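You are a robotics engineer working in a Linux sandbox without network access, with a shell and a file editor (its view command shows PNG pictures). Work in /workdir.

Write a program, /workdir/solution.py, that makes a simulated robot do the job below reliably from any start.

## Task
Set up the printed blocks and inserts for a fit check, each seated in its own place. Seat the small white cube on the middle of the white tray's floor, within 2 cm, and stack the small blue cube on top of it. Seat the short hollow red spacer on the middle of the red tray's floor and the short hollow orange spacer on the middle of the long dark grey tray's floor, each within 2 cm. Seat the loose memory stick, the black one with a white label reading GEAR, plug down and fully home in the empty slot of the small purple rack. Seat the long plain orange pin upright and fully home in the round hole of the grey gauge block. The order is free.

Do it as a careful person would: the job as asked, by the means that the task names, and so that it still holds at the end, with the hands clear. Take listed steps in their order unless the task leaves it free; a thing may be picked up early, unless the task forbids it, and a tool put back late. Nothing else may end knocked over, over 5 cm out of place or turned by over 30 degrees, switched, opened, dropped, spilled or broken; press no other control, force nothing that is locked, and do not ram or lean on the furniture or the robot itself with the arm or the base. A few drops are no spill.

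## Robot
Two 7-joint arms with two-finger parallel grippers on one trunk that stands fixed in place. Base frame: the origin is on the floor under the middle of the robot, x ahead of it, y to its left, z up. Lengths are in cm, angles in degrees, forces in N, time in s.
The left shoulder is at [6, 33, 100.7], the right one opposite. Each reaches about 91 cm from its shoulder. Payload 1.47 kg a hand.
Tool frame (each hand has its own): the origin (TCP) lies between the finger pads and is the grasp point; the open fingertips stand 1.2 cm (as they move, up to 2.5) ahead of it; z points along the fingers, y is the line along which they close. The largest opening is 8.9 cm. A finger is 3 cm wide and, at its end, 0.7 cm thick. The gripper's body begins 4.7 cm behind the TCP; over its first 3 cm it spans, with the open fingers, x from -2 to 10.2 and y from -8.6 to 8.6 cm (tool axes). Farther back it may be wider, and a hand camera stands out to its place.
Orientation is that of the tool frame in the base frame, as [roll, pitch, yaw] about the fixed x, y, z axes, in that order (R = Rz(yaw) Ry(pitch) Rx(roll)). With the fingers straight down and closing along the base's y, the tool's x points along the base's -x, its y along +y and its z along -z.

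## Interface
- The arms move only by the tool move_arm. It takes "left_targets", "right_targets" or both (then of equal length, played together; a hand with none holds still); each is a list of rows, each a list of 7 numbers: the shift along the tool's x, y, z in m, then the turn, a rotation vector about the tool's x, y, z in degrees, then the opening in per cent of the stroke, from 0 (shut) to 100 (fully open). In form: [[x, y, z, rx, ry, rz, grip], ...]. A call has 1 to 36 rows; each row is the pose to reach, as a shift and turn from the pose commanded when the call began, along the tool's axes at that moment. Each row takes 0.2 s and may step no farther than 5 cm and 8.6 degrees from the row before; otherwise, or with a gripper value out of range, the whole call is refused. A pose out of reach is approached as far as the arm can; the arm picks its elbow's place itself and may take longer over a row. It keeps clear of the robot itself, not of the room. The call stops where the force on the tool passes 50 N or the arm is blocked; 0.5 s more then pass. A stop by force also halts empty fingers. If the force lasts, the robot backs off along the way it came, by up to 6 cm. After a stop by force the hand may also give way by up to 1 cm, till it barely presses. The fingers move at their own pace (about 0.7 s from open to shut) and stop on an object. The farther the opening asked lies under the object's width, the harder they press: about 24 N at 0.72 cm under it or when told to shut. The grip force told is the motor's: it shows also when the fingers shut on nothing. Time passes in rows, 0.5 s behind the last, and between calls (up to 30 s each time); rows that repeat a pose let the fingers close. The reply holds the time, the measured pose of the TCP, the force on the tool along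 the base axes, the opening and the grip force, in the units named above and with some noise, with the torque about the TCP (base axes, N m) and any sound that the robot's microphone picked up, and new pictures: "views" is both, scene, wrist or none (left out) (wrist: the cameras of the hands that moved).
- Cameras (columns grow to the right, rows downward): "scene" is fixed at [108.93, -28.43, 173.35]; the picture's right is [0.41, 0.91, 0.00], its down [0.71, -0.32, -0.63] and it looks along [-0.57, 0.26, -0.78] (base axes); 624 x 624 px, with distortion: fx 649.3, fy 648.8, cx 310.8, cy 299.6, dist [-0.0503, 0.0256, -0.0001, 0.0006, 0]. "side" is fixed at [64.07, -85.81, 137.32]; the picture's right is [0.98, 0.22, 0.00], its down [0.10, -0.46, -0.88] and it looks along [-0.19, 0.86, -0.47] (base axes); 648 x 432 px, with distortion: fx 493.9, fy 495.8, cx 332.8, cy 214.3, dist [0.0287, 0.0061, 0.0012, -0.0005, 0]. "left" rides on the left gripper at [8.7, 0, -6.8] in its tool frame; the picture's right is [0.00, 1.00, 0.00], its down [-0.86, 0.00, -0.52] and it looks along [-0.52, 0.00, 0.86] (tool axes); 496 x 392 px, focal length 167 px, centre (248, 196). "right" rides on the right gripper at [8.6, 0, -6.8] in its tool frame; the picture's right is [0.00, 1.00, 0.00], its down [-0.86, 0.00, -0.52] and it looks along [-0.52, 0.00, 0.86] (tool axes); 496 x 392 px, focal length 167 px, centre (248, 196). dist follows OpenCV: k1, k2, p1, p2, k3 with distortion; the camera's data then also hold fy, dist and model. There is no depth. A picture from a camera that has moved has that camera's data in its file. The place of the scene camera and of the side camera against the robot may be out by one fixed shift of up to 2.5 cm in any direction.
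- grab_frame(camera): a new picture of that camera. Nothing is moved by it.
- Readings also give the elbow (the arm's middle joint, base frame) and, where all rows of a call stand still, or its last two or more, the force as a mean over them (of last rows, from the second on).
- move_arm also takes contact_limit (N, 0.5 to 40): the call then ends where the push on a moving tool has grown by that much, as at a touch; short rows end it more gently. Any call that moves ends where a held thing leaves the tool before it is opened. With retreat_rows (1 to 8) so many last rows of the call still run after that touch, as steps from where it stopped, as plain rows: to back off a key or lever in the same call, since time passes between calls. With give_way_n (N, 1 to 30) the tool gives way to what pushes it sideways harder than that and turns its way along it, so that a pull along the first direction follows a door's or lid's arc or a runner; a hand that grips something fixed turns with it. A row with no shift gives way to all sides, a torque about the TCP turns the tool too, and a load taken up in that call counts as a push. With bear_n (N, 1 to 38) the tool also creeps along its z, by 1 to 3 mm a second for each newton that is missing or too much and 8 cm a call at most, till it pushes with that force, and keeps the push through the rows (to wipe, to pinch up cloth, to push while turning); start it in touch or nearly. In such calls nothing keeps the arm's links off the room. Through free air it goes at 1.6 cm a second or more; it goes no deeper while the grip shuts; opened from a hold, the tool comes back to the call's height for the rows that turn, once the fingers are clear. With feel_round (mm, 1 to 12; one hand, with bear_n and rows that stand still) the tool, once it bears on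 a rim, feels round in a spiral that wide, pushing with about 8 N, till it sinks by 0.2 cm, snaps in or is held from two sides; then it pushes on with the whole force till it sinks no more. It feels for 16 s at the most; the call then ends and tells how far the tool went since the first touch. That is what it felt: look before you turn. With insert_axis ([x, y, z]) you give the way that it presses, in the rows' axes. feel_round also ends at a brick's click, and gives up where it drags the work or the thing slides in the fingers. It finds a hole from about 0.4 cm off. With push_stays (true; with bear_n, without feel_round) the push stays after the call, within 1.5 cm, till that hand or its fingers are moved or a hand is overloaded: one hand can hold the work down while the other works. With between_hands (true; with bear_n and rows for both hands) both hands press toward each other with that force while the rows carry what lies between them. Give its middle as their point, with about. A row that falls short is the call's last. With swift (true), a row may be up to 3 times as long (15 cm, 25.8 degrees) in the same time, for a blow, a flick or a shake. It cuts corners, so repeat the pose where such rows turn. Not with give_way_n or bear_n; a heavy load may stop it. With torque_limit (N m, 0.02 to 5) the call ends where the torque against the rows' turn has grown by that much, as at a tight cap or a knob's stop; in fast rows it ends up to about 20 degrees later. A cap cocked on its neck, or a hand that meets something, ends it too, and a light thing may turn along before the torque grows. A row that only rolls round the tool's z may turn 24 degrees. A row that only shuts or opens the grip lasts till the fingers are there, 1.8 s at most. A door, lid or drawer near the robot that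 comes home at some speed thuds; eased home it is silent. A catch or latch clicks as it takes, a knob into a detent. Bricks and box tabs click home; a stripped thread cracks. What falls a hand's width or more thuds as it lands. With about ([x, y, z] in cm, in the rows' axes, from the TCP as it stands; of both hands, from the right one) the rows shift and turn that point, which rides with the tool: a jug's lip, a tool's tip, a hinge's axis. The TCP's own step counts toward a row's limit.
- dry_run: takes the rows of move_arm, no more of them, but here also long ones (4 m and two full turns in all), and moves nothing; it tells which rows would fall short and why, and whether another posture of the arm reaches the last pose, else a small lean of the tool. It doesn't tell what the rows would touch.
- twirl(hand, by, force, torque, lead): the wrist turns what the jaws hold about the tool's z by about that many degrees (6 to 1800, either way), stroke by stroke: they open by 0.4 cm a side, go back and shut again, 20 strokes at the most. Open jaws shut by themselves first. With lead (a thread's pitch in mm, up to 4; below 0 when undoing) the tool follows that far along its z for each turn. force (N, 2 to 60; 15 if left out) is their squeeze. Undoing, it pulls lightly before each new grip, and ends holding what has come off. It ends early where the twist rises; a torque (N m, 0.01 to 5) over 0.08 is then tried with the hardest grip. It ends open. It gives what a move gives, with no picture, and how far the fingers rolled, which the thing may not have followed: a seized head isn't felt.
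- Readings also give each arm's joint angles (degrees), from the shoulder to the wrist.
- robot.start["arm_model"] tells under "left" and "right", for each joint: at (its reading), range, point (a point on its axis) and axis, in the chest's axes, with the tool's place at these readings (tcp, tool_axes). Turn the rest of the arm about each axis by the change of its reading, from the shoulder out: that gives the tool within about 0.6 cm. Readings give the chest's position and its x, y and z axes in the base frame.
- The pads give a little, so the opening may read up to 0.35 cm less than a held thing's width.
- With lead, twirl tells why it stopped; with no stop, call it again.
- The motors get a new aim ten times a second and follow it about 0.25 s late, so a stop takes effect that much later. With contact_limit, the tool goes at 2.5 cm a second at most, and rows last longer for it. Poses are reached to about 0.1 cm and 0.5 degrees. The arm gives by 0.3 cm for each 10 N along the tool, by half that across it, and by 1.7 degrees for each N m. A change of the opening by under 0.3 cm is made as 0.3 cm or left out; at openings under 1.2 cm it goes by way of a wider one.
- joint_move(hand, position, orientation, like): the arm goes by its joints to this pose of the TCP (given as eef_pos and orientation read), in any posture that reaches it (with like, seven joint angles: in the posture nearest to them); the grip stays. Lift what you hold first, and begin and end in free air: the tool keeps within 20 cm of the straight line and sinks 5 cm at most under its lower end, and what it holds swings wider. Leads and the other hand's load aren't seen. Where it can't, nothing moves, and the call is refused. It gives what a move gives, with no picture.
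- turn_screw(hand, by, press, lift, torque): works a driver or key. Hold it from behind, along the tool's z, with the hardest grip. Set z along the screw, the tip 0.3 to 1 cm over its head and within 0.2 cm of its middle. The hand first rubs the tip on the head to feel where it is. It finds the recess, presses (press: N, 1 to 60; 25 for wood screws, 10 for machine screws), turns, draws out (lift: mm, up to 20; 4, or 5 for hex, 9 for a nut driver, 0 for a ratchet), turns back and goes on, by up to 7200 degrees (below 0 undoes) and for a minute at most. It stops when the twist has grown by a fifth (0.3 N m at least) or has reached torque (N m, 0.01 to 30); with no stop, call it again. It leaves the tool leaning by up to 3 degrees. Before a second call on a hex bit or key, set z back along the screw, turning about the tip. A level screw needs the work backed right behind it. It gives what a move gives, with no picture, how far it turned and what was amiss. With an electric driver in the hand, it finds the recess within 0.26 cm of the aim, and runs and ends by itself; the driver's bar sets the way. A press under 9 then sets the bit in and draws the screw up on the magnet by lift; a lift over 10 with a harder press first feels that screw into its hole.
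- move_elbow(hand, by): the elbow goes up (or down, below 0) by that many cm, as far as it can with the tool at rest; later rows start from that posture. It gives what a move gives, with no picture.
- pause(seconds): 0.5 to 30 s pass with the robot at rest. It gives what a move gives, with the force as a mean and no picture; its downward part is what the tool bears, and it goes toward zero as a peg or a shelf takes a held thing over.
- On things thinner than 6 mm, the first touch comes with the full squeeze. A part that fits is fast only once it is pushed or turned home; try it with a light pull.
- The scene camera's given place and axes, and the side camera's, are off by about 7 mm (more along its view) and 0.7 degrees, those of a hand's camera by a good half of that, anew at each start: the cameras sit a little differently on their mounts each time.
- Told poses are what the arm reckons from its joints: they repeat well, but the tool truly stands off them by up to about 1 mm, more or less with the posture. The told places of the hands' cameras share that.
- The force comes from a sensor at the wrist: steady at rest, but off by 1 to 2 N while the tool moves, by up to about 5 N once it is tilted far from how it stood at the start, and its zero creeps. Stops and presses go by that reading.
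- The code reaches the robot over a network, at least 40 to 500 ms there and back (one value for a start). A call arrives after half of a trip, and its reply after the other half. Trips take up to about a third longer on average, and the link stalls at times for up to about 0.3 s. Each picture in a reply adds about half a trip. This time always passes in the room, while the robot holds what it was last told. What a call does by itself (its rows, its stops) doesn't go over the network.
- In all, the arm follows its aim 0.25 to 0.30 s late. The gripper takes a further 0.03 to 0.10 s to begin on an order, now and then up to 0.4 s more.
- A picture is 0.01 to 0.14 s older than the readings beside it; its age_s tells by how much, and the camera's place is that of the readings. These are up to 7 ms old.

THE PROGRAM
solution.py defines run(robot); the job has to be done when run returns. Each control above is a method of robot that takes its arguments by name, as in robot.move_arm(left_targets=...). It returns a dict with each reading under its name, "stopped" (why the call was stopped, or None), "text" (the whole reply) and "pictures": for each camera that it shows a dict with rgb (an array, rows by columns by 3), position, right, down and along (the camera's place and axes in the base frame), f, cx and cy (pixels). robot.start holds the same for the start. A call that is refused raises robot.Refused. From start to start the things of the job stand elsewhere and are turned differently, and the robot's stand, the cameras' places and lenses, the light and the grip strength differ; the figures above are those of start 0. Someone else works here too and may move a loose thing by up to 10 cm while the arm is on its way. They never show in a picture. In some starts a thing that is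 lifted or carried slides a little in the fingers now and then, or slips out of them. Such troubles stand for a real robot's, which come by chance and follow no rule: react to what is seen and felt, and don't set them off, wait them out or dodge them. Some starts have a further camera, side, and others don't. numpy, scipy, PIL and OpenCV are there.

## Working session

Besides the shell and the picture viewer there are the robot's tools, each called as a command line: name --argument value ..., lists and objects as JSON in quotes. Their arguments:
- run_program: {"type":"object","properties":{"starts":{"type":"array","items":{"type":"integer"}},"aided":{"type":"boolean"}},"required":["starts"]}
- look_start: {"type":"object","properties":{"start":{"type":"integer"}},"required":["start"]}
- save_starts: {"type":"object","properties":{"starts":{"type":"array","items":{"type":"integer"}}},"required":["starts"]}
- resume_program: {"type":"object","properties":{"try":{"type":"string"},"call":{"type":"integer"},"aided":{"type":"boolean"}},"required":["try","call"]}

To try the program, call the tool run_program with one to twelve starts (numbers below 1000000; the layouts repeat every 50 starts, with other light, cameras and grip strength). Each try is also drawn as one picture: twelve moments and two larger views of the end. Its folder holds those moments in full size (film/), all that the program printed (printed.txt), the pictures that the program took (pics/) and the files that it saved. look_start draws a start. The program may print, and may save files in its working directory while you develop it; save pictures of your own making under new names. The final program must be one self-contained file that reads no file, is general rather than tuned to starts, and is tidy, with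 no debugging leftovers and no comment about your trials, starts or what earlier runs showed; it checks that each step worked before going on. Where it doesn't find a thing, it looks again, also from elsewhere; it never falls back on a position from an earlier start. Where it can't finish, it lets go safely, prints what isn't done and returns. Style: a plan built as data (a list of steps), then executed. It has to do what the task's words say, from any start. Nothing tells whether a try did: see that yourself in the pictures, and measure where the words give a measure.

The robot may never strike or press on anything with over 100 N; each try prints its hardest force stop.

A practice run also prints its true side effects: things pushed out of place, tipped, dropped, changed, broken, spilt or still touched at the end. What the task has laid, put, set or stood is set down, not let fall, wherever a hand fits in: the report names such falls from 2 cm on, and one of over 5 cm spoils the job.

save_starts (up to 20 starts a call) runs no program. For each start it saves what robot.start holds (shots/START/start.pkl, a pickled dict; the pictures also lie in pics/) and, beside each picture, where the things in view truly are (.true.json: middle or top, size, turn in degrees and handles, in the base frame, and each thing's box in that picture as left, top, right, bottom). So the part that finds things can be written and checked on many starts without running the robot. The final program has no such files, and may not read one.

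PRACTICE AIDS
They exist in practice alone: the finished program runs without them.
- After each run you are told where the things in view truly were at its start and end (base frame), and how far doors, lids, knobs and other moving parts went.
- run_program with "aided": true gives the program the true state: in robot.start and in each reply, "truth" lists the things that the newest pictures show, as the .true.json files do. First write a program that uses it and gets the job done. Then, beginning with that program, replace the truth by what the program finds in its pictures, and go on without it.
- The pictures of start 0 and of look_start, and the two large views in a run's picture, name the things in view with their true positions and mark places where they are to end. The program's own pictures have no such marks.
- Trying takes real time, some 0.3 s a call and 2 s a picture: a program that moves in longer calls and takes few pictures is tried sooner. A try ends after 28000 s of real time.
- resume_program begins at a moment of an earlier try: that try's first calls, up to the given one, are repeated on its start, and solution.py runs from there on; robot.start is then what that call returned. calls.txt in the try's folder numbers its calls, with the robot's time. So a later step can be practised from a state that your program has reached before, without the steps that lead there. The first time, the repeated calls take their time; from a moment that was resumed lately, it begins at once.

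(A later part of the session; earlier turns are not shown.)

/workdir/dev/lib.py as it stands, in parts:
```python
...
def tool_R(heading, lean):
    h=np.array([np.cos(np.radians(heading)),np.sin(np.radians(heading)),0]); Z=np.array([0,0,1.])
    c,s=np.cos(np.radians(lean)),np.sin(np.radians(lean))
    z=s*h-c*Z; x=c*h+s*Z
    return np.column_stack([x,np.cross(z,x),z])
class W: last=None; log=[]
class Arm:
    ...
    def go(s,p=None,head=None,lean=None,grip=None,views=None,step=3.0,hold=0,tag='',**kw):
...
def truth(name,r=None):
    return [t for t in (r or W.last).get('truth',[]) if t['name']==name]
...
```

View /workdir/dev/g2.png

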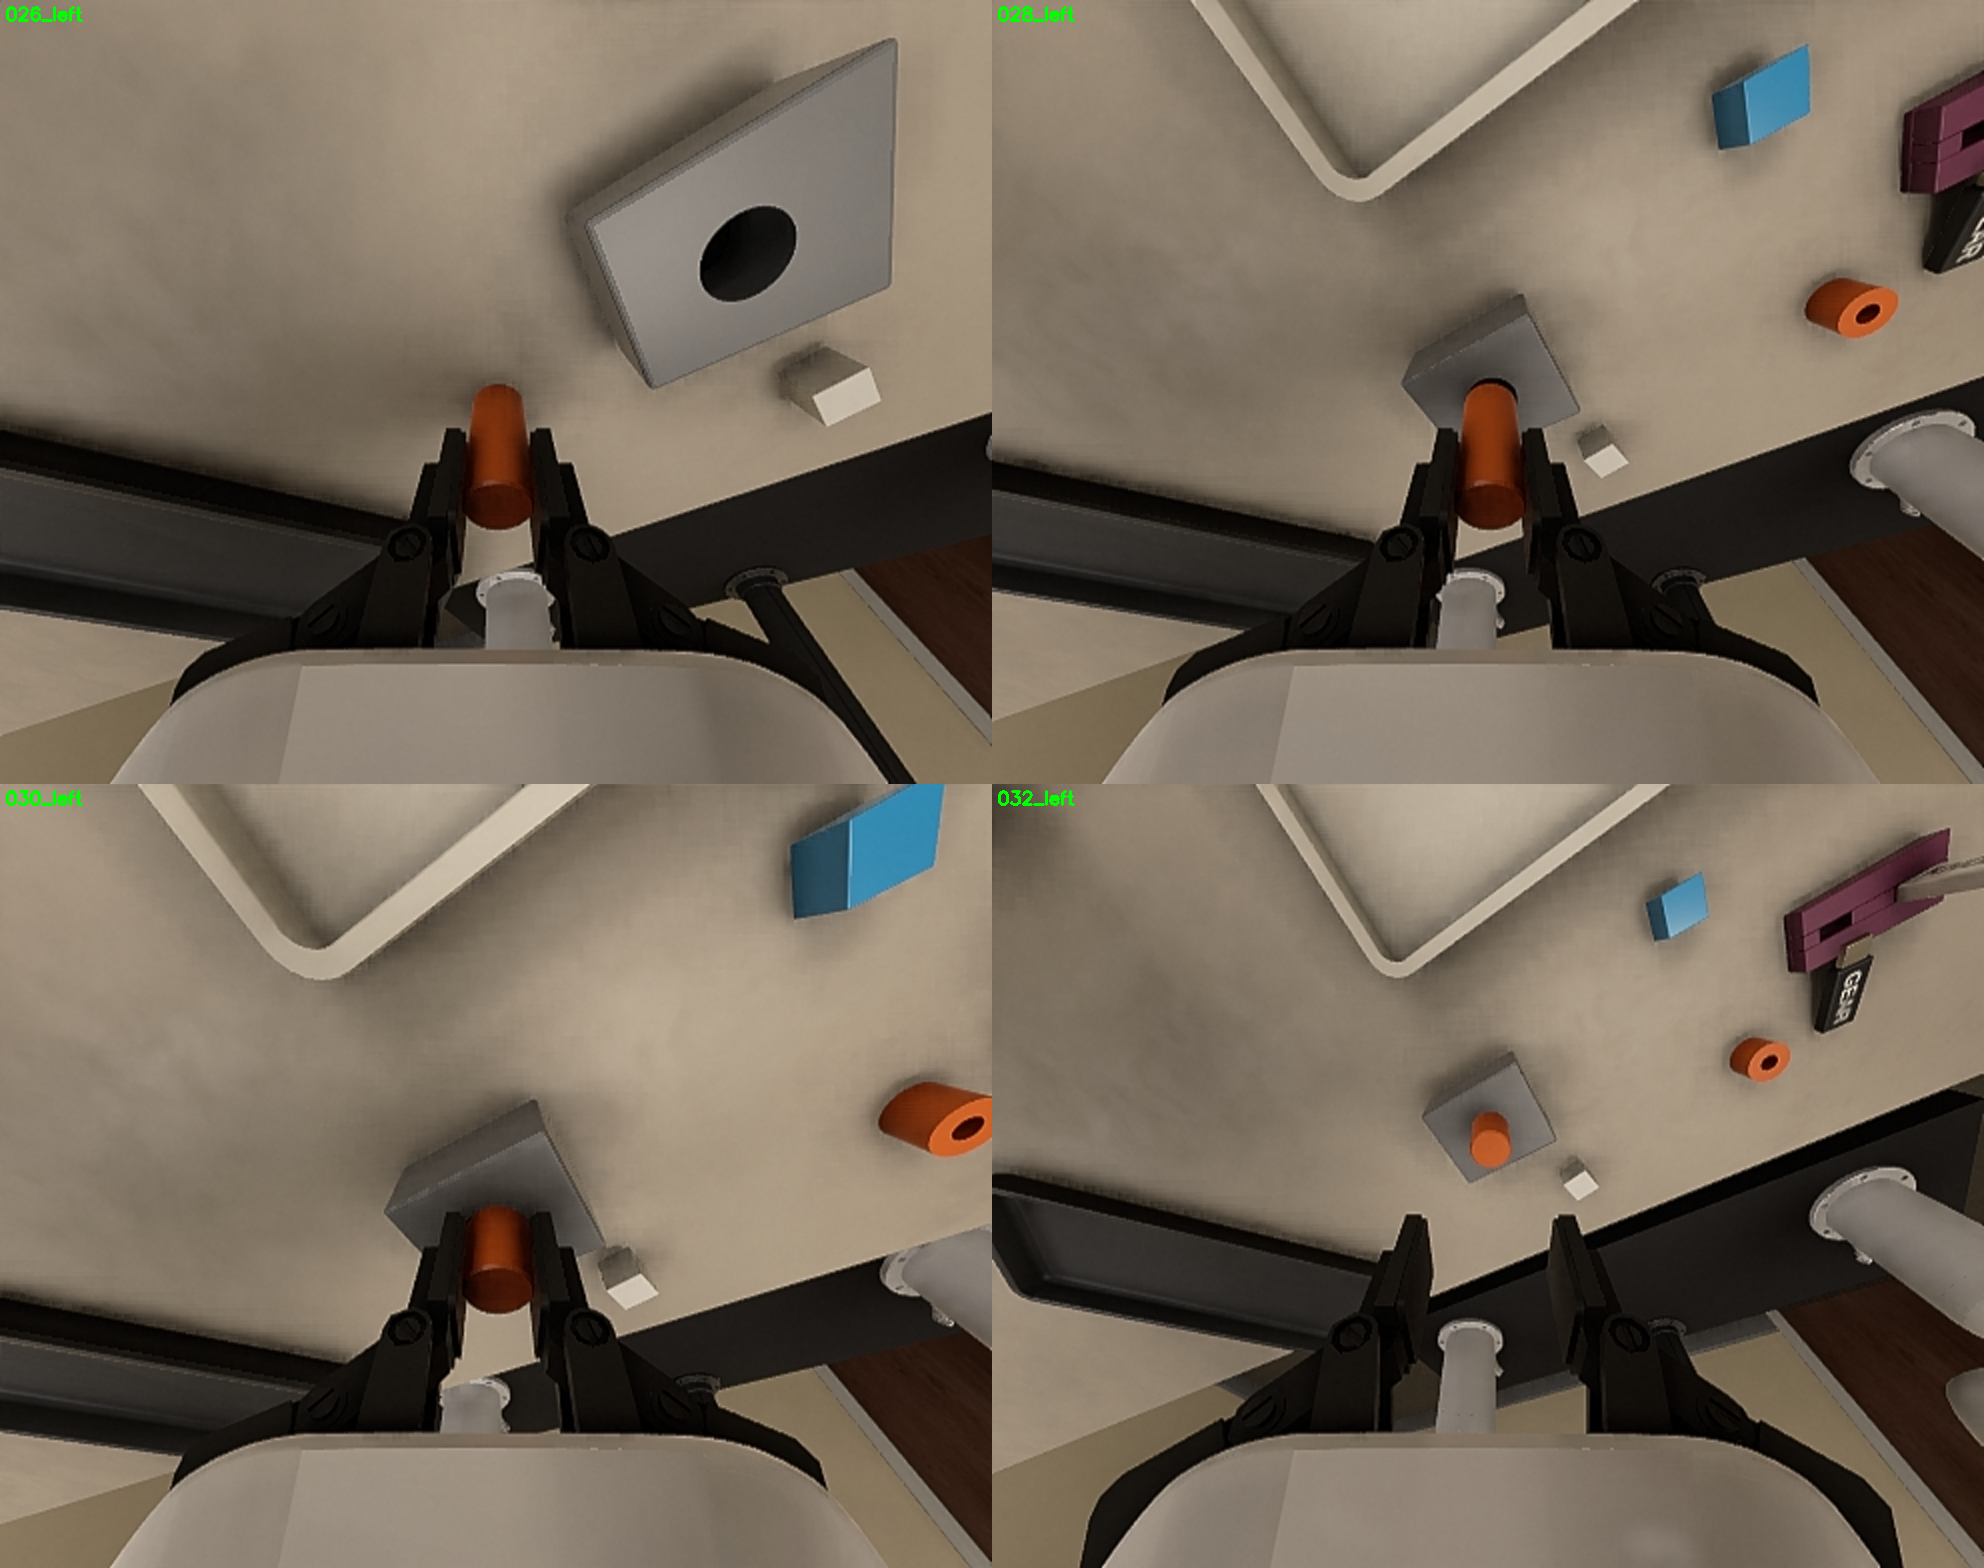

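```bash
cd /workdir; grep -A2 PROBE runs/004_start0/printed.txt | grep -v "{'stopped" | sed 's/stop stopped.*got//' | cut -c1-200
```

```text
2 PROBE -0.1 -0.1 right go [ 47.44 -18.44  94.91] 180 -40 err [0.08 0.02 0.4 ] [-0.06 -0.3  -0.31]  w 1.8 24.3 F [-0.1, -0.1, 1.0] j [25.8, -21.4, -7.7, 153.6, -59.5, 16.3, -109.2] t 44.1 6.1
      TRUTH [([50.0, -18.3, 93.0], 90.0, 1), ([50.0, -21.7, 93.0], -90.0, 0)]
--
5 PROBE -0.2 -0.1 right go [ 47.34 -18.44  94.91] 180 -40 err [-0.09 -0.05  1.43] [0.09 0.1  0.23]  w 1.8 24.0 F [-0.2, 0.2, 1.6] j [27.9, -23.5, -8.7, 153.7, -55.3, 18.8, -112.7] t 49.2 2.4
      TRUTH [([49.7, -18.4, 94.0], 90.0, 1), ([50.0, -21.7, 93.0], -90.0, 0)]
--
8 PROBE -0.3 -0.1 right go [ 47.24 -18.44  94.91] 180 -40 err [0.07 0.04 1.4 ] [-0.33 -0.1  -0.15]  w 1.8 23.9 F [-0.2, 0.7, 0.7] j [27.6, -23.4, -8.7, 153.7, -55.9, 18.1, -112.7] t 53.7 3.1
      TRUTH [([49.8, -18.3, 94.0], 90.0, 1), ([50.0, -21.7, 93.0], -90.0, 0)]
--
11 PROBE -0.4 -0.1 right go [ 47.14 -18.44  94.91] 180 -40 err [0.02 0.   1.4 ] [ 0.09 -0.1   0.23]  w 1.8 23.8 F [-0.4, -0.2, 1.4] j [27.5, -23.7, -8.3, 153.9, -55.9, 18.7, -112.0] t 58.3 3.7
      TRUTH [([49.6, -18.4, 94.0], 90.0, 1), ([50.0, -21.7, 93.0], -90.0, 0)]
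--
14 PROBE 0 -0.1 right go [ 47.54 -18.44  94.91] 180 -40 err [-0.05 -0.01  0.4 ] [ 0.11 -0.1  -0.46]  w 1.8 23.8 F [-0.4, 0.3, 1.0] j [25.9, -21.5, -7.7, 153.6, -59.1, 16.7, -109.6] t 65.4 7.0
      TRUTH [([50.0, -18.4, 93.0], 90.0, 1), ([50.0, -21.7, 93.0], -90.0, 0)]
--
17 PROBE 0.1 -0.1 right go [ 47.64 -18.44  94.91] 180 -40 err [-0.04  0.06  0.42] [ 0.02 -0.1   0.38]  w 1.8 23.9 F [-0.2, 0.0, 1.0] j [25.7, -21.2, -7.6, 153.4, -59.0, 16.4, -109.0] t 73.3 7.0
      TRUTH [([50.1, -18.3, 93.0], 90.0, 1), ([50.0, -21.7, 93.0], -90.0, 0)]
--
20 PROBE -0.15 0 right go [ 47.39 -18.34  94.91] 180 -40 err [ 0.04 -0.07  1.41] [-0.16  0.5  -0.08]  w 1.8 24.1 F [0.0, -0.1, 1.5] j [28.3, -23.2, -9.2, 153.3, -54.2, 18.8, -114.1] t 78.2 3.6
      TRUTH [([49.9, -18.3, 94.0], 90.0, 1), ([50.0, -21.7, 93.0], -90.0, 0)]
--
23 PROBE -0.15 0.1 right go [ 47.39 -18.24  94.91] 180 -40 err [-0.03  0.01  1.39] [-0.16 -0.2  -0.31]  w 1.8 24.0 F [-0.1, 0.3, 1.2] j [27.4, -23.1, -8.1, 153.5, -56.2, 18.2, -112.1] t 82.9 4.1
      TRUTH [([49.8, -18.1, 94.0], 90.0, 1), ([50.0, -21.7, 93.0], -90.0, 0)]
--
26 PROBE -0.15 -0.2 right go [ 47.39 -18.54  94.91] 180 -40 err [-0.04  0.02  1.4 ] [ 0.03 -0.    0.15]  w 1.8 24.4 F [-0.4, 0.1, 0.7] j [27.4, -23.4, -8.5, 153.6, -55.7, 18.5, -112.4] t 87.5 4.7
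      TRUTH [([49.8, -18.5, 94.0], 90.0, 1), ([50.1, -21.7, 93.0], -90.0, 0)]
--
29 PROBE -0.15 -0.3 right go [ 47.39 -18.64  94.91] 180 -40 err [0.01 0.   1.38] [ 0.13 -0.3   0.15]  w 1.8 23.4 F [-0.2, -0.5, 1.2] j [27.0, -23.3, -8.4, 153.7, -56.3, 18.1, -112.1] t 92.1 4.2
      TRUTH [([49.9, -18.6, 94.0], 90.0, 1), ([50.1, -21.7, 93.0], -90.0, 0)]
```

```bash
cd /workdir; cat > solution.py <<'E'
import sys; sys.path.insert(0,'/workdir/dev')
from lib import *
def both(robot,L,R,l,r):
    out={}
    n=0
    for a,(p,h,le) in ((L,l),(R,r)):
        n=int(max(n,np.ceil(np.linalg.norm(np.array(p)-a.cp)/4),np.ceil(np.hypot(h-a.head,le-a.lean)/8)))
    for a,(p,h,le) in ((L,l),(R,r)):
        p=np.array(p,float)
        out[a.h+'_targets']=[[*map(float,a.cR.T@(p-a.cp)*k/n/100),*map(float,Ro.from_matrix(a.cR.T@tool_R(a.head+(h-a.head)*k/n,a.lean+(le-a.lean)*k/n)).as_rotvec(degrees=True)),100] for k in range(1,n+1)]
        a.cp,a.cR,a.head,a.lean=p,tool_R(h,le),h,le
    W.last=robot.move_arm(views='wrist',**out); W.log.append(W.last)
    print('both',W.last['stopped'],W.last['left_eef_pos'],W.last['right_eef_pos'],W.last['left_joint angles'],W.last['right_joint angles'])
def aim(p,head,lean,dist):
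    R=tool_R(head,lean)
    return np.array(p)-R@(np.array([8.7,0,-6.8])+dist*np.array([-0.517,0,0.856])+np.array([0.856,0,0.517])*dist*0.15)
def run(robot):
    L=Arm(robot,'left'); R=Arm(robot,'right'); W.log.append(robot.start)
    g=np.array(truth('bore gauge')[0]['centre'])
    both(robot,L,R,([44,32,116],-90,20),([44,-32,116],90,20))
    both(robot,L,R,([36,24,116],0,35),([36,-24,116],0,35))
    for A,B,s in ((R,L,1),(L,R,-1)):
        B.go([27,52*s,120],head=0,lean=10)
        for head,lean,dist in ((-40,30,22),(30,45,21),(90,20,21),(160,5,22),(60,0,25)):
            A.go(aim(g,head*s,lean,dist),head=head*s,lean=lean,views='wrist')
    L.go([27,52,120],head=0,lean=10)
    rk=g+[0,-23,0]
    R.go(aim(rk,0,30,18),head=0,lean=30,views='wrist')
    pickle.dump(W.log,open('log.pkl','wb'))
E
```

```text
(no output)
```

run_program --starts '[1,2,3,4,5,6,7,8,9,10,11,12]' --aided true

```text
start 1: the program ran to its end; ended at 60 s after 16 calls; force stops 0; side effects: none; picture: runs/005_start1/film.png
truly, at the start (base frame, cm): printed test cube middle [45.2, 14.1, 91.0], turned -143.0 degrees; finished parts tray top [68.4, 0.7, 90.3], turned -104.0 degrees; printed test cube middle [52.7, -4.9, 91.0], turned 45.0 degrees; printed spacer middle [47.1, -34.3, 91.0], turned 18.0 degrees; scrap tray top [69.4, -26.9, 90.3], turned -53.0 degrees; printed spacer middle [39.6, -13.9, 91.0], turned -55.0 degrees; small prints tray top [45.4, 36.7, 90.3], turned 74.0 degrees; memory stick middle [49.1, 7.0, 93.9], turned -90.0 degrees; left rack slot top [50.0, -13.3, 90.4], turned -90.0 degrees; printed test pin middle [36.2, -2.7, 93.0], turned -3.0 degrees; gauge bore top [50.0, 8.0, 90.5], turned -90.0 degrees; memory stick middle [50.0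, -16.7, 93.0], turned -90.0 degrees; stick rack middle [50.0, -15.0, 90.7], turned -90.0 degrees; bore gauge middle [50.0, 8.0, 91.7], turned -90.0 degrees; small prints tray middle [45.4, 36.7, 91.2], turned 74.0 degrees; scrap tray middle [69.4, -26.9, 91.7], turned -53.0 degrees
truly, at the end (base frame, cm): printed test cube middle [45.2, 14.1, 91.0], turned -143.0 degrees; finished parts tray top [68.4, 0.7, 90.3], turned -104.0 degrees; printed test cube middle [52.7, -4.9, 91.0], turned 45.0 degrees; printed spacer middle [47.1, -34.3, 91.0], turned 18.0 degrees; scrap tray top [69.4, -26.9, 90.3], turned -53.0 degrees; printed spacer middle [39.6, -13.9, 91.0], turned -55.0 degrees; small prints tray top [45.4, 36.7, 90.3], turned 74.0 degrees; memory stick middle [49.1, 7.0, 93.9], turned -90.0 degrees; left rack slot top [50.0, -13.3, 90.4], turned -90.0 degrees; printed test pin middle [36.2, -2.7, 93.0], turned -3.0 degrees; gauge bore top [50.0, 8.0, 90.5], turned -90.0 degrees; memory stick middle [50.0, -16.7, 93.0], turned -90.0 degrees; stick rack middle [50.0, -15.0, 90.7], turned -90.0 degrees; bore gauge middle [50.0, 8.0, 91.7], turned -90.0 degrees; scrap tray middle [69.4, -26.9, 91.7], turned -53.0 degrees; finished parts tray middle [68.4, 0.7, 91.5], turned -104.0 degrees
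truly, parts that move: printer print button slides from 0 (shut) to 2 (open) mm: -0 at the start, -0 to -0 on the way, -0 at the end; printer heat button slides from 0 (shut) to 2 (open) mm: -0 at the start, -0 to -0 on the way, -0 at the end; printer home button slides from 0 (shut) to 2 (open) mm: -0 at the start, -0 to -0 on the way, -0 at the end
0 10 err [-0.07  0.03 -0.01] [-0.08 -0.2  -0.1 ] stop None w 8.87 0.0 F [0.7, -0.2, 0.1] j [-12.5, -40.8, -18.7, 112.3, -7.5, 98.1, -29.3] t 10.1 2.6
5  right go [ 44.64  12.5  103.52] -40 30 err [ 0.01  0.05 -0.02] [-0.1  -0.1   0.17] stop None w 8.87 0.1 F [0.4, 0.2, 0.9] j [-77.4, -46.1, 109.9, 73.1, 13.1, 82.7, 81.1] t 13.8 3.9
6  right go [ 41.83   3.28 100.37] 30 45 err [-0.04  0.06 -0.01] [ 0.24  0.1  -0.14] stop None w 8.87 0.1 F [-1.4, 0.0, -0.3] j [2.1, -19.5, 44.4, 146.1, -6.0, 4.8, 25.9] t 16.9 3.2
7  right go [ 50.     3.11 103.55] 90 20 err [ 0.05 -0.01 -0.07] [0.13 0.1  0.19] stop None w 8.87 0.0 F [-0.3, 0.3, -0.6] j [32.9, 8.7, 0.5, 99.5, 19.0, 61.9, -64.0] t 19.8 2.8
8  right go [ 51.27   7.54 105.37] 160 5 err [-0.01 -0.01 -0.08] [-0.19  0.   -0.1 ] stop None w 8.87 0.1 F [0.1, 0.3, -0.1] j [34.5, 31.7, 9.2, 59.4, -0.3, 91.4, -117.7] t 22.9 3.4
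9  right go [ 50.51   8.88 108.24] 60 0 err [-0.02  0.   -0.07] [-0.1 -0.3 -0.1] stop None w 8.87 0.1 F [0.3, -0.1, 0.0] j [48.0, 32.1, -8.2, 54.0, 4.2, 94.3, -18.7] t 26.7 3.2
10  right go [ 27. -52. 120.] 0 10 err [ 0.02  0.02 -0.03] [0.18 0.   0.1 ] stop None w 8.87 0.1 F [-0.1, 0.0, -0.4] j [21.1, -51.8, -30.0, 110.9, -23.7, 104.7, -9.1] t 32.4 4.9
11  left go [ 44.64   3.5  103.52] 40 30 err [ 0.03  0.02 -0.01] [0.05 0.   0.26] stop None w 8.87 0.0 F [0.9, 0.1, 0.8] j [-48.7, -40.5, 79.9, 111.5, 12.4, 66.6, 67.8] t 37.2 3.9
12  left go [ 41.83  12.72 100.37] -30 45 err [ 0.    0.02 -0.05] [-0.02 -0.1   0.42] stop None w 8.87 0.2 F [0.5, 0.3, 0.2] j [24.4, -37.1, 8.9, 164.2, 20.1, 8.1, -15.5] t 40.2 2.3
13  left go [ 50.    12.89 103.55] -90 20 err [-0.07  0.01 -0.02] [ 0.03  0.   -0.09] stop None w 8.87 0.0 F [0.4, 0.4, 0.0] j [46.0, -5.0, -28.6, 113.7, 18.4, 65.6, -79.5] t 43.1 2.4
14  left go [ 51.27   8.46 105.37] -160 5 err [-0.02 -0.02  0.03] [-0.01  0.    0.1 ] stop None w 8.87 0.0 F [0.5, 0.3, 0.1] j [46.1, 10.7, -21.7, 89.7, 7.4, 83.9, -136.5] t 46.2 2.7
15  left go [ 50.51   7.12 108.24] -60 0 err [-0.03  0.01 -0.04] [ 0.1  0.1 -0.3] stop None w 8.87 0.1 F [0.4, 0.4, 0.0] j [51.3, 7.8, -23.1, 89.3, 3.0, 83.4, -31.7] t 50.1 3.1
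16  left go [ 27.  52. 120.] 0 10 err [-0.03  0.02  0.05] [-0.03  0.1   0.2 ] stop None w 8.87 0.1 F [0.0, 0.3, -0.4] j [24.8, -53.5, -30.5, 110.5, -25.7, 106.1, -6.9] t 54.8 3.4
17  right go [ 43.52 -15.    99.51] 0 30 err [ 0.03 -0.09  0.02] [ 0.    0.   -0.17] stop None w 8.87 0.1 F [-0.7, -0.1, 0.2] j [24.2, -28.7, 6.0, 149.1, -20.8, 34.8, 44.5] t 59.7 4.2

start 2: the program ran to its end; ended at 53 s after 16 calls; force stops 0; side effects: none; picture: runs/005_start2/film.png
truly, at the start (base frame, cm): printed test cube middle [36.4, 8.8, 91.0], turned 78.0 degrees; finished parts tray top [68.0, -3.5, 90.3], turned -90.0 degrees; printed test cube middle [44.2, -10.6, 91.0], turned -66.0 degrees; printed spacer middle [54.9, -42.0, 91.0], turned 146.0 degrees; scrap tray top [61.5, -26.7, 90.3], turned -109.0 degrees; printed spacer middle [36.8, 0.4, 91.0], turned 115.0 degrees; small prints tray top [50.5, 44.5, 90.3], turned -57.0 degrees; memory stick middle [49.1, 7.0, 93.9], turned -90.0 degrees; left rack slot top [50.0, -13.3, 90.4], turned -90.0 degrees; printed test pin middle [41.6, -3.6, 93.0], turned 166.0 degrees; gauge bore top [50.0, 8.0, 90.5], turned -90.0 degrees; memory stick middle [50.0, -16.7, 93.0], turned -90.0 degrees; stick rack middle [50.0, -15.0, 90.7], turned -90.0 degrees; bore gauge middle [50.0, 8.0, 91.7], turned -90.0 degrees; scrap tray middle [61.5, -26.7, 91.7], turned -109.0 degrees; small prints tray middle [50.5, 44.5, 91.2], turned -57.0 degrees
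truly, at the end (base frame, cm): printed test cube middle [36.4, 8.8, 91.0], turned 78.0 degrees; finished parts tray top [68.0, -3.5, 90.3], turned -90.0 degrees; printed test cube middle [44.2, -10.6, 91.0], turned -66.0 degrees; printed spacer middle [54.9, -42.0, 91.0], turned 146.0 degrees; scrap tray top [61.5, -26.7, 90.3], turned -109.0 degrees; printed spacer middle [36.8, 0.4, 91.0], turned 115.0 degrees; small prints tray top [50.5, 44.5, 90.3], turned -57.0 degrees; memory stick middle [49.1, 7.0, 93.9], turned -90.0 degrees; left rack slot top [50.0, -13.3, 90.4], turned -90.0 degrees; printed test pin middle [41.6, -3.6, 93.0], turned 166.0 degrees; gauge bore top [50.0, 8.0, 90.5], turned -90.0 degrees; memory stick middle [50.0, -16.7, 93.0], turned -90.0 degrees; stick rack middle [50.0, -15.0, 90.7], turned -90.0 degrees; scrap tray middle [61.5, -26.7, 91.7], turned -109.0 degrees; bore gauge middle [50.0, 8.0, 91.7], turned -90.0 degrees; finished parts tray middle [68.0, -3.5, 91.5], turned -90.0 degrees
truly, parts that move: printer stop button slides from 0 (shut) to 2 (open) mm: -0 at the start, -0 to -0 on the way, -0 at the end; printer purge button slides from 0 (shut) to 2 (open) mm: -0 at the start, -0 to -0 on the way, -0 at the end; printer bed out button slides from 0 (shut) to 2 (open) mm: -0 at the start, -0 to -0 on the way, -0 at the end
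 err [-0.05  0.03 -0.05] [-0.32  0.1   0.1 ] stop None w 8.87 0.1 F [0.2, 0.3, -0.2] j [-1.3, -43.7, -23.5, 112.1, -12.5, 99.3, -23.3] t 8.9 3.0
5  right go [ 44.64  12.5  103.52] -40 30 err [0.04 0.05 0.05] [-0.35  0.2  -0.09] stop None w 8.87 0.0 F [-0.2, 0.0, 0.0] j [-76.8, -48.6, 106.7, 72.3, 16.2, 83.8, 79.1] t 12.3 4.3
6  right go [ 41.83   3.28 100.37] 30 45 err [-0.08  0.07 -0.02] [ 0.01  0.2  -0.21] stop None w 8.87 0.1 F [-0.4, 0.2, -0.6] j [-0.7, -20.6, 48.3, 146.2, 0.8, 4.8, 20.6] t 15.0 3.6
7  right go [ 50.     3.11 103.55] 90 20 err [-0.06 -0.02 -0.06] [-0.07 -0.1  -0.09] stop None w 8.87 0.1 F [-0.1, 0.3, 0.0] j [28.0, 8.6, 6.0, 99.7, 17.7, 61.5, -63.4] t 17.4 2.8
8  right go [ 51.27   7.54 105.37] 160 5 err [-0.05  0.07 -0.01] [0.18 0.   0.2 ] stop None w 8.87 0.0 F [-0.1, 0.0, 0.1] j [31.9, 32.7, 14.1, 58.1, -3.1, 92.4, -116.0] t 20.1 3.7
9  right go [ 50.51   8.88 108.24] 60 0 err [0.   0.06 0.04] [-0.  -0.2 -0.1] stop None w 8.87 0.1 F [0.2, 0.3, 0.2] j [43.1, 32.1, 0.3, 53.6, -0.2, 94.4, -16.7] t 23.5 4.1
10  right go [ 27. -52. 120.] 0 10 err [-0.03  0.01 -0.02] [0.18 0.1  0.1 ] stop None w 8.87 0.1 F [0.0, 0.1, -0.3] j [15.6, -49.6, -28.8, 111.3, -20.9, 103.0, -12.7] t 28.7 5.4
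11  left go [ 44.64   3.5  103.52] 40 30 err [-0.01 -0.04  0.05] [ 0.15 -0.1  -0.26] stop None w 8.87 0.0 F [0.8, 0.3, 0.4] j [-43.3, -20.7, 84.0, 111.4, -9.7, 66.4, 85.0] t 33.4 5.2
12  left go [ 41.83  12.72 100.37] -30 45 err [-0.06 -0.03 -0.04] [-0.34 -0.1   0.14] stop None w 8.87 0.1 F [-0.3, 1.8, -0.4] j [30.8, -37.2, -1.6, 164.8, -0.3, 7.5, -0.8] t 36.0 2.7
13  left go [ 50.    12.89 103.55] -90 20 err [-0.05 -0.07  0.01] [-0.17 -0.    0.19] stop None w 8.87 0.1 F [-0.4, 0.9, 0.0] j [72.4, -7.2, -53.3, 113.6, 14.5, 64.9, -76.7] t 38.5 2.8
14  left go [ 51.27   8.46 105.37] -160 5 err [-0.1  -0.01 -0.02] [-0.22 -0.1   0.2 ] stop None w 8.87 0.0 F [-0.3, -0.2, 0.3] j [69.6, 14.5, -49.7, 89.5, 14.1, 85.1, -141.4] t 41.1 2.9
15  left go [ 50.51   7.12 108.24] -60 0 err [-0.03 -0.01 -0.03] [-0.1  0.1  0. ] stop None w 8.87 0.0 F [0.3, 0.6, 0.1] j [85.2, 14.5, -63.8, 88.9, 13.1, 84.8, -39.2] t 44.6 3.8
16  left go [ 27.  52. 120.] 0 10 err [-0.03 -0.02 -0.01] [-0.08 -0.1  -0.1 ] stop None w 8.87 0.1 F [0.3, -0.1, 0.3] j [45.9, -63.8, -30.9, 108.5, -36.4, 116.4, 8.0] t 48.8 4.3
17  right go [ 43.52 -15.    99.51] 0 30 err [-0.06  0.02 -0.04] [-0.15 -0.1   0.09] stop None w 8.87 0.0 F [-0.1, 0.1, -0.3] j [17.5, -29.2, 12.7, 149.3, -15.2, 34.0, 40.8] t 52.6 5.0

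start 3: the program ran to its end; ended at 57 s after 16 calls; force stops 0; side effects: none; picture: runs/005_start3/film.png
truly, at the start (base frame, cm): printed test cube middle [43.9, 22.3, 91.0], turned 53.0 degrees; finished parts tray top [73.0, -3.5, 90.3], turned -90.0 degrees; printed test cube middle [56.5, -4.6, 91.0], turned 71.0 degrees; printed spacer middle [49.8, -33.3, 91.0], turned -71.0 degrees; scrap tray top [75.0, -28.5, 90.3], turned -99.0 degrees; printed spacer middle [43.6, 6.3, 91.0], turned 87.0 degrees; small prints tray top [48.3, 45.5, 90.3], turned 105.0 degrees; memory stick middle [54.1, 7.0, 93.9], turned -90.0 degrees; left rack slot top [55.0, -13.3, 90.4], turned -90.0 degrees; printed test pin middle [67.9, 20.5, 93.0], turned -158.0 degrees; gauge bore top [55.0, 8.0, 90.5], turned -90.0 degrees; memory stick middle [55.0, -16.7, 93.0], turned -90.0 degrees; stick rack middle [55.0, -15.0, 90.7], turned -90.0 degrees; bore gauge middle [55.0, 8.0, 91.7], turned -90.0 degrees; small prints tray middle [48.3, 45.5, 91.2], turned 105.0 degrees
truly, at the end (base frame, cm): printed test cube middle [43.9, 22.3, 91.0], turned 53.0 degrees; finished parts tray top [73.0, -3.5, 90.3], turned -90.0 degrees; printed test cube middle [56.5, -4.6, 91.0], turned 71.0 degrees; printed spacer middle [49.8, -33.3, 91.0], turned -71.0 degrees; scrap tray top [75.0, -28.5, 90.3], turned -99.0 degrees; printed spacer middle [43.6, 6.3, 91.0], turned 87.0 degrees; small prints tray top [48.3, 45.5, 90.3], turned 105.0 degrees; memory stick middle [54.1, 7.0, 93.9], turned -90.0 degrees; left rack slot top [55.0, -13.3, 90.4], turned -90.0 degrees; printed test pin middle [67.9, 20.5, 93.0], turned -158.0 degrees; gauge bore top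 [55.0, 8.0, 90.5], turned -90.0 degrees; memory stick middle [55.0, -16.7, 93.0], turned -90.0 degrees; stick rack middle [55.0, -15.0, 90.7], turned -90.0 degrees; bore gauge middle [55.0, 8.0, 91.7], turned -90.0 degrees; finished parts tray middle [73.0, -3.5, 91.5], turned -90.0 degrees; scrap tray middle [75.0, -28.5, 91.7], turned -99.0 degrees
truly, parts that move: printer stop button slides from 0 (shut) to 2 (open) mm: -0 at the start, -0 to -0 on the way, -0 at the end; printer purge button slides from 0 (shut) to 2 (open) mm: -0 at the start, -0 to -0 on the way, -0 at the end; printer bed out button slides from 0 (shut) to 2 (open) mm: -0 at the start, -0 to -0 on the way, -0 at the end
r [-0.05  0.05  0.  ] [-0.22 -0.    0.1 ] stop None w 8.89 0.1 F [-0.2, 0.2, -0.2] j [6.3, -46.1, -26.2, 111.7, -16.2, 100.7, -18.8] t 9.4 3.3
5  right go [ 49.64  12.5  103.52] -40 30 err [-0.04  0.08 -0.01] [-0.15 -0.    0.09] stop None w 8.89 0.0 F [0.7, 0.2, -0.5] j [-89.8, -48.4, 117.0, 62.7, 12.4, 84.2, 79.4] t 13.0 3.7
6  right go [ 46.83   3.28 100.37] 30 45 err [ 0.    0.02 -0.01] [ 0.14 -0.2  -0.14] stop None w 8.89 0.0 F [0.4, 0.0, 0.0] j [-8.9, -11.0, 49.5, 139.2, -14.7, 4.1, 27.6] t 16.0 3.9
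7  right go [ 55.     3.11 103.55] 90 20 err [ 0.02 -0.01 -0.02] [0.  0.1 0. ] stop None w 8.89 0.2 F [-0.4, -0.1, -0.1] j [16.1, 17.8, 17.3, 88.2, 13.0, 64.4, -62.5] t 18.5 2.7
8  right go [ 56.27   7.54 105.37] 160 5 err [-0.14 -0.11 -0.07] [-0.4 -0.4 -0. ] stop None w 8.89 0.2 F [0.5, 0.3, -0.3] j [26.2, 59.1, 67.0, 21.3, -53.0, 112.2, -111.1] t 22.9 5.6
9  right go [ 55.51   8.88 108.24] 60 0 err [-0.37 -0.21 -0.15] [-0.5  0.9  0.2] stop None w 8.89 0.1 F [0.2, -0.3, 0.4] j [30.4, 53.4, 48.8, 23.1, -40.3, 109.0, -11.2] t 27.0 3.9
10  right go [ 27. -52. 120.] 0 10 err [-0.89 -0.24 -1.3 ] [0.63 1.1  0.39] stop None w 8.89 0.1 F [0.1, 0.2, 0.5] j [-50.9, -38.9, -0.6, 116.0, 8.7, 96.4, -49.6] t 32.5 5.8
11  left go [ 49.64   3.5  103.52] 40 30 err [ 0.03  0.03 -0.05] [ 0.1 -0.   0. ] stop None w 8.89 0.0 F [0.2, -0.1, 0.2] j [-6.4, 11.0, 57.5, 102.2, -40.6, 76.5, 102.3] t 36.9 4.5
12  left go [ 46.83  12.72 100.37] -30 45 err [-0.02 -0.05  0.05] [-0.07 -0.2   0.07] stop None w 8.89 0.0 F [0.1, 0.5, -0.2] j [35.1, -26.1, -10.1, 157.1, -3.6, 4.0, -2.5] t 39.6 3.1
13  left go [ 55.    12.89 103.55] -90 20 err [-0.02 -0.01  0.  ] [ 0.23 -0.1   0.19] stop None w 8.89 0.0 F [0.0, 0.7, 0.0] j [78.1, 12.9, -70.1, 101.8, 33.4, 73.2, -91.1] t 42.2 3.2
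14  left go [ 56.27   8.46 105.37] -160 5 err [-0.04  0.04 -0.11] [0.08 0.1  0.2 ] stop None w 8.89 0.1 F [-0.2, 0.4, -0.5] j [62.4, 28.3, -53.7, 75.5, 25.1, 91.4, -149.2] t 44.9 3.2
15  left go [ 55.51   7.12 108.24] -60 0 err [-0.03  0.08  0.01] [ 0.1 -0.  -0.2] stop None w 8.89 0.0 F [-0.2, 0.4, -0.5] j [75.9, 33.4, -72.8, 74.9, 31.8, 93.4, -51.4] t 48.4 4.3
16  left go [ 27.  52. 120.] 0 10 err [-0.06 -0.01 -0.01] [-0.18 -0.1  -0.1 ] stop None w 8.89 0.1 F [-0.1, -0.1, -0.3] j [102.7, 38.9, -165.4, 111.4, 18.6, 102.0, -60.9] t 52.9 4.4
17  right go [ 48.52 -15.    99.51] 0 30 err [-0.34 -0.06 -0.56] [0.45 0.6  0.6 ] stop None w 8.89 0.1 F [0.1, 0.0, 0.0] j [-45.7, -51.4, 65.5, 140.2, 54.5, 44.1, -11.6] t 56.7 4.4

start 4: the program ran to its end; ended at 57 s after 16 calls; force stops 0; side effects: none; picture: runs/005_start4/film.png
truly, at the start (base frame, cm): printed test cube middle [43.9, 3.9, 91.0], turned 179.0 degrees; finished parts tray top [68.0, -8.5, 90.3], turned -90.0 degrees; printed test cube middle [55.9, -28.9, 91.0], turned 123.0 degrees; printed spacer middle [44.7, -45.0, 91.0], turned 124.0 degrees; scrap tray top [67.0, -31.0, 90.3], turned -90.0 degrees; printed spacer middle [42.1, -2.6, 91.0], turned 66.0 degrees; small prints tray top [48.6, 31.5, 90.3], turned 82.0 degrees; memory stick middle [49.1, 2.0, 93.9], turned -90.0 degrees; left rack slot top [50.0, -18.3, 90.4], turned -90.0 degrees; printed test pin middle [57.5, 10.3, 93.0], turned 68.0 degrees; gauge bore top [50.0, 3.0, 90.5], turned -90.0 degrees; bore gauge middle [50.0, 3.0, 91.7], turned -90.0 degrees; memory stick middle [50.0, -21.7, 93.0], turned -90.0 degrees; small prints tray middle [48.6, 31.5, 91.2], turned 82.0 degrees; stick rack middle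 [50.0, -20.0, 90.7], turned -90.0 degrees; printer purge button middle [76.9, 16.5, 105.2], slid to -0.0 (shut 0.0, open 0.2)
truly, at the end (base frame, cm): printed test cube middle [43.9, 3.9, 91.0], turned 179.0 degrees; finished parts tray top [68.0, -8.5, 90.3], turned -90.0 degrees; printed test cube middle [55.9, -28.9, 91.0], turned 123.0 degrees; printed spacer middle [44.7, -45.0, 91.0], turned 124.0 degrees; scrap tray top [67.0, -31.0, 90.3], turned -90.0 degrees; printed spacer middle [42.1, -2.6, 91.0], turned 66.0 degrees; small prints tray top [48.6, 31.5, 90.3], turned 82.0 degrees; memory stick middle [49.1, 2.0, 93.9], turned -90.0 degrees; left rack slot top [50.0, -18.3, 90.4], turned -90.0 degrees; printed test pin middle [57.5, 10.3, 93.0], turned 68.0 degrees; gauge bore top [50.0, 3.0, 90.5], turned -90.0 degrees; memory stick middle [50.0, -21.7, 93.0], turned -90.0 degrees; stick rack middle [50.0, -20.0, 90.7], turned -90.0 degrees; bore gauge middle [50.0, 3.0, 91.7], turned -90.0 degrees; scrap tray middle [67.0, -31.0, 91.7], turned -90.0 degrees; finished parts tray middle [68.0, -8.5, 91.5], turned -90.0 degrees
truly, parts that move: printer purge button slides from 0 (shut) to 2 (open) mm: -0 at the start, -0 to -0 on the way, -0 at the end; printer print button slides from 0 (shut) to 2 (open) mm: -0 at the start, -0 to -0 on the way, -0 at the end; printer stop button slides from 0 (shut) to 2 (open) mm: -0 at the start, -0 to -0 on the way, -0 at the end
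1  0.01] [ 0.   0.2 -0. ] stop None w 8.87 0.1 F [0.0, 0.0, 0.1] j [-10.7, -41.5, -19.5, 112.5, -8.3, 98.0, -28.4] t 9.9 3.1
5  right go [ 44.64   7.5  103.52] -40 30 err [-0.01 -0.04 -0.07] [-0.    0.    0.17] stop None w 8.87 0.0 F [-0.2, -0.2, 0.0] j [-68.6, -37.3, 106.1, 88.4, 6.1, 75.4, 81.5] t 13.1 3.3
6  right go [ 41.83  -1.72 100.37] 30 45 err [-0.07 -0.01 -0.02] [-0.16  0.   -0.14] stop None w 8.87 0.1 F [0.1, -0.1, -0.3] j [15.9, -23.8, 26.9, 153.1, -3.2, 4.3, 18.1] t 16.1 3.6
7  right go [ 50.    -1.89 103.55] 90 20 err [-0.07 -0.07  0.02] [ 0.1 -0.2  0. ] stop None w 8.87 0.0 F [-0.3, -0.2, -0.1] j [51.2, 4.0, -23.4, 105.1, 21.4, 63.3, -70.3] t 18.8 2.7
8  right go [ 51.27   2.54 105.37] 160 5 err [ 0.01 -0.06  0.03] [-0.   0.1 -0. ] stop None w 8.87 0.0 F [-0.1, -0.3, -0.1] j [49.4, 24.0, -18.2, 71.6, 11.3, 88.6, -128.1] t 21.8 3.5
9  right go [ 50.51   3.88 108.24] 60 0 err [ 0.01 -0.01 -0.04] [ 0.1 -0.1 -0.2] stop None w 8.87 0.0 F [0.0, -0.2, -0.1] j [61.5, 24.5, -31.3, 69.0, 12.5, 89.9, -27.7] t 25.5 3.9
10  right go [ 27. -52. 120.] 0 10 err [-0.08 -0.03  0.08] [-0.02 -0.    0.1 ] stop None w 8.87 0.0 F [0.4, -0.1, 0.3] j [37.1, -59.5, -31.4, 109.3, -32.2, 111.7, 1.8] t 30.6 4.4
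11  left go [ 44.64  -1.5  103.52] 40 30 err [ 0.03  0.05 -0.05] [ 0.2  -0.2  -0.17] stop None w 8.87 0.1 F [-0.2, 0.7, 0.1] j [-56.5, -40.1, 89.5, 101.8, 11.9, 70.6, 72.8] t 35.5 5.2
12  left go [ 41.83   7.72 100.37] -30 45 err [-0.02  0.07 -0.06] [ 0.04  0.   -0.14] stop None w 8.87 0.0 F [-0.3, 0.5, -0.3] j [21.5, -30.9, 18.1, 160.0, 15.7, 5.3, -4.0] t 38.5 3.3
13  left go [ 50.     7.89 103.55] -90 20 err [-0.01  0.05  0.04] [ 0.07 -0.2   0.09] stop None w 8.87 0.1 F [0.2, -0.2, 0.4] j [46.1, -1.3, -23.7, 110.4, 19.7, 64.3, -75.3] t 41.2 3.6
14  left go [ 51.27   3.46 105.37] -160 5 err [ 0.03  0.11 -0.  ] [-0.03  0.2   0.3 ] stop None w 8.87 0.1 F [0.2, -0.3, -0.1] j [44.3, 15.8, -15.8, 82.8, 8.2, 85.4, -132.3] t 44.2 3.2
15  left go [ 50.51   2.12 108.24] -60 0 err [-0.01 -0.   -0.03] [ 0.2 -0.2  0.1] stop None w 8.87 0.0 F [-0.4, 0.2, 0.0] j [55.9, 14.5, -25.3, 81.3, 5.9, 85.7, -29.3] t 48.0 3.8
16  left go [ 27.  52. 120.] 0 10 err [-0.05  0.02  0.03] [ 0.02 -0.1  -0.1 ] stop None w 8.87 0.1 F [0.2, -0.2, -0.2] j [27.3, -54.6, -30.9, 110.3, -27.0, 107.2, -4.9] t 52.7 3.6
17  right go [ 43.52 -20.    99.51] 0 30 err [-0.03 -0.06 -0.02] [-0.15 -0.4   0.09] stop None w 8.87 0.0 F [-0.1, -0.6, 0.2] j [44.7, -35.6, -20.0, 151.6, -38.3, 40.7, 50.5] t 56.3 3.7

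start 5: the program ran to its end; ended at 59 s after 16 calls; force stops 0; side effects: none; picture: runs/005_start5/film.png
truly, at the start (base frame, cm): printed test cube middle [41.8, 12.0, 91.0], turned 155.0 degrees; finished parts tray top [57.4, -11.0, 90.3], turned -90.0 degrees; printed test cube middle [45.4, -30.5, 91.0], turned 71.0 degrees; printed spacer middle [36.1, -33.3, 91.0], turned -160.0 degrees; scrap tray top [65.1, -32.6, 90.3], turned 169.0 degrees; printed spacer middle [31.9, -22.4, 91.0], turned 89.0 degrees; small prints tray top [42.9, 43.7, 90.3], turned 108.0 degrees; memory stick middle [44.1, 2.0, 93.9], turned -90.0 degrees; left rack slot top [45.0, -18.3, 90.4], turned -90.0 degrees; printed test pin middle [33.8, 5.7, 93.0], turned -115.0 degrees; gauge bore top [45.0, 3.0, 90.5], turned -90.0 degrees; memory stick middle [45.0, -21.7, 93.0], turned -90.0 degrees; stick rack middle [45.0, -20.0, 90.7], turned -90.0 degrees; bore gauge middle [45.0, 3.0, 91.7], turned -90.0 degrees; printer purge button middle [71.9, 16.5, 105.2], slid to -0.0 (shut 0.0, open 0.2); printer heat button middle [71.9, 19.7, 105.2], slid to -0.0 (shut 0.0, open 0.2)
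truly, at the end (base frame, cm): printed test cube middle [41.8, 12.0, 91.0], turned 155.0 degrees; finished parts tray top [57.4, -11.0, 90.3], turned -90.0 degrees; printed test cube middle [45.4, -30.5, 91.0], turned 71.0 degrees; printed spacer middle [36.1, -33.3, 91.0], turned -160.0 degrees; scrap tray top [65.1, -32.6, 90.3], turned 169.0 degrees; printed spacer middle [31.9, -22.4, 91.0], turned 89.0 degrees; small prints tray top [42.9, 43.7, 90.3], turned 108.0 degrees; memory stick middle [44.1, 2.0, 93.9], turned -90.0 degrees; left rack slot top [45.0, -18.3, 90.4], turned -90.0 degrees; printed test pin middle [33.8, 5.7, 93.0], turned -115.0 degrees; gauge bore top [45.0, 3.0, 90.5], turned -90.0 degrees; memory stick middle [45.0, -21.7, 93.0], turned -90.0 degrees; stick rack middle [45.0, -20.0, 90.7], turned -90.0 degrees; finished parts tray middle [57.4, -11.0, 91.5], turned -90.0 degrees; bore gauge middle [45.0, 3.0, 91.7], turned -90.0 degrees; scrap tray middle [65.1, -32.6, 91.7], turned 169.0 degrees
truly, parts that move: printer purge button slides from 0 (shut) to 2 (open) mm: -0 at the start, -0 to -0 on the way, -0 at the end; printer heat button slides from 0 (shut) to 2 (open) mm: -0 at the start, -0 to -0 on the way, -0 at the end; printer print button slides from 0 (shut) to 2 (open) mm: -0 at the start, -0 to -0 on the way, -0 at the end; printer home button slides from 0 (shut) to 2 (open) mm: -0 at the start, -0 to -0 on the way, -0 at the end; printer stop button slides from 0 (shut) to 2 (open) mm: -0 at the start, -0 to -0 on the way, -0 at the end; printer bed out button slides from 0 (shut) to 2 (open) mm: -0 at the start, -0 to -0 on the way, -0 at the end
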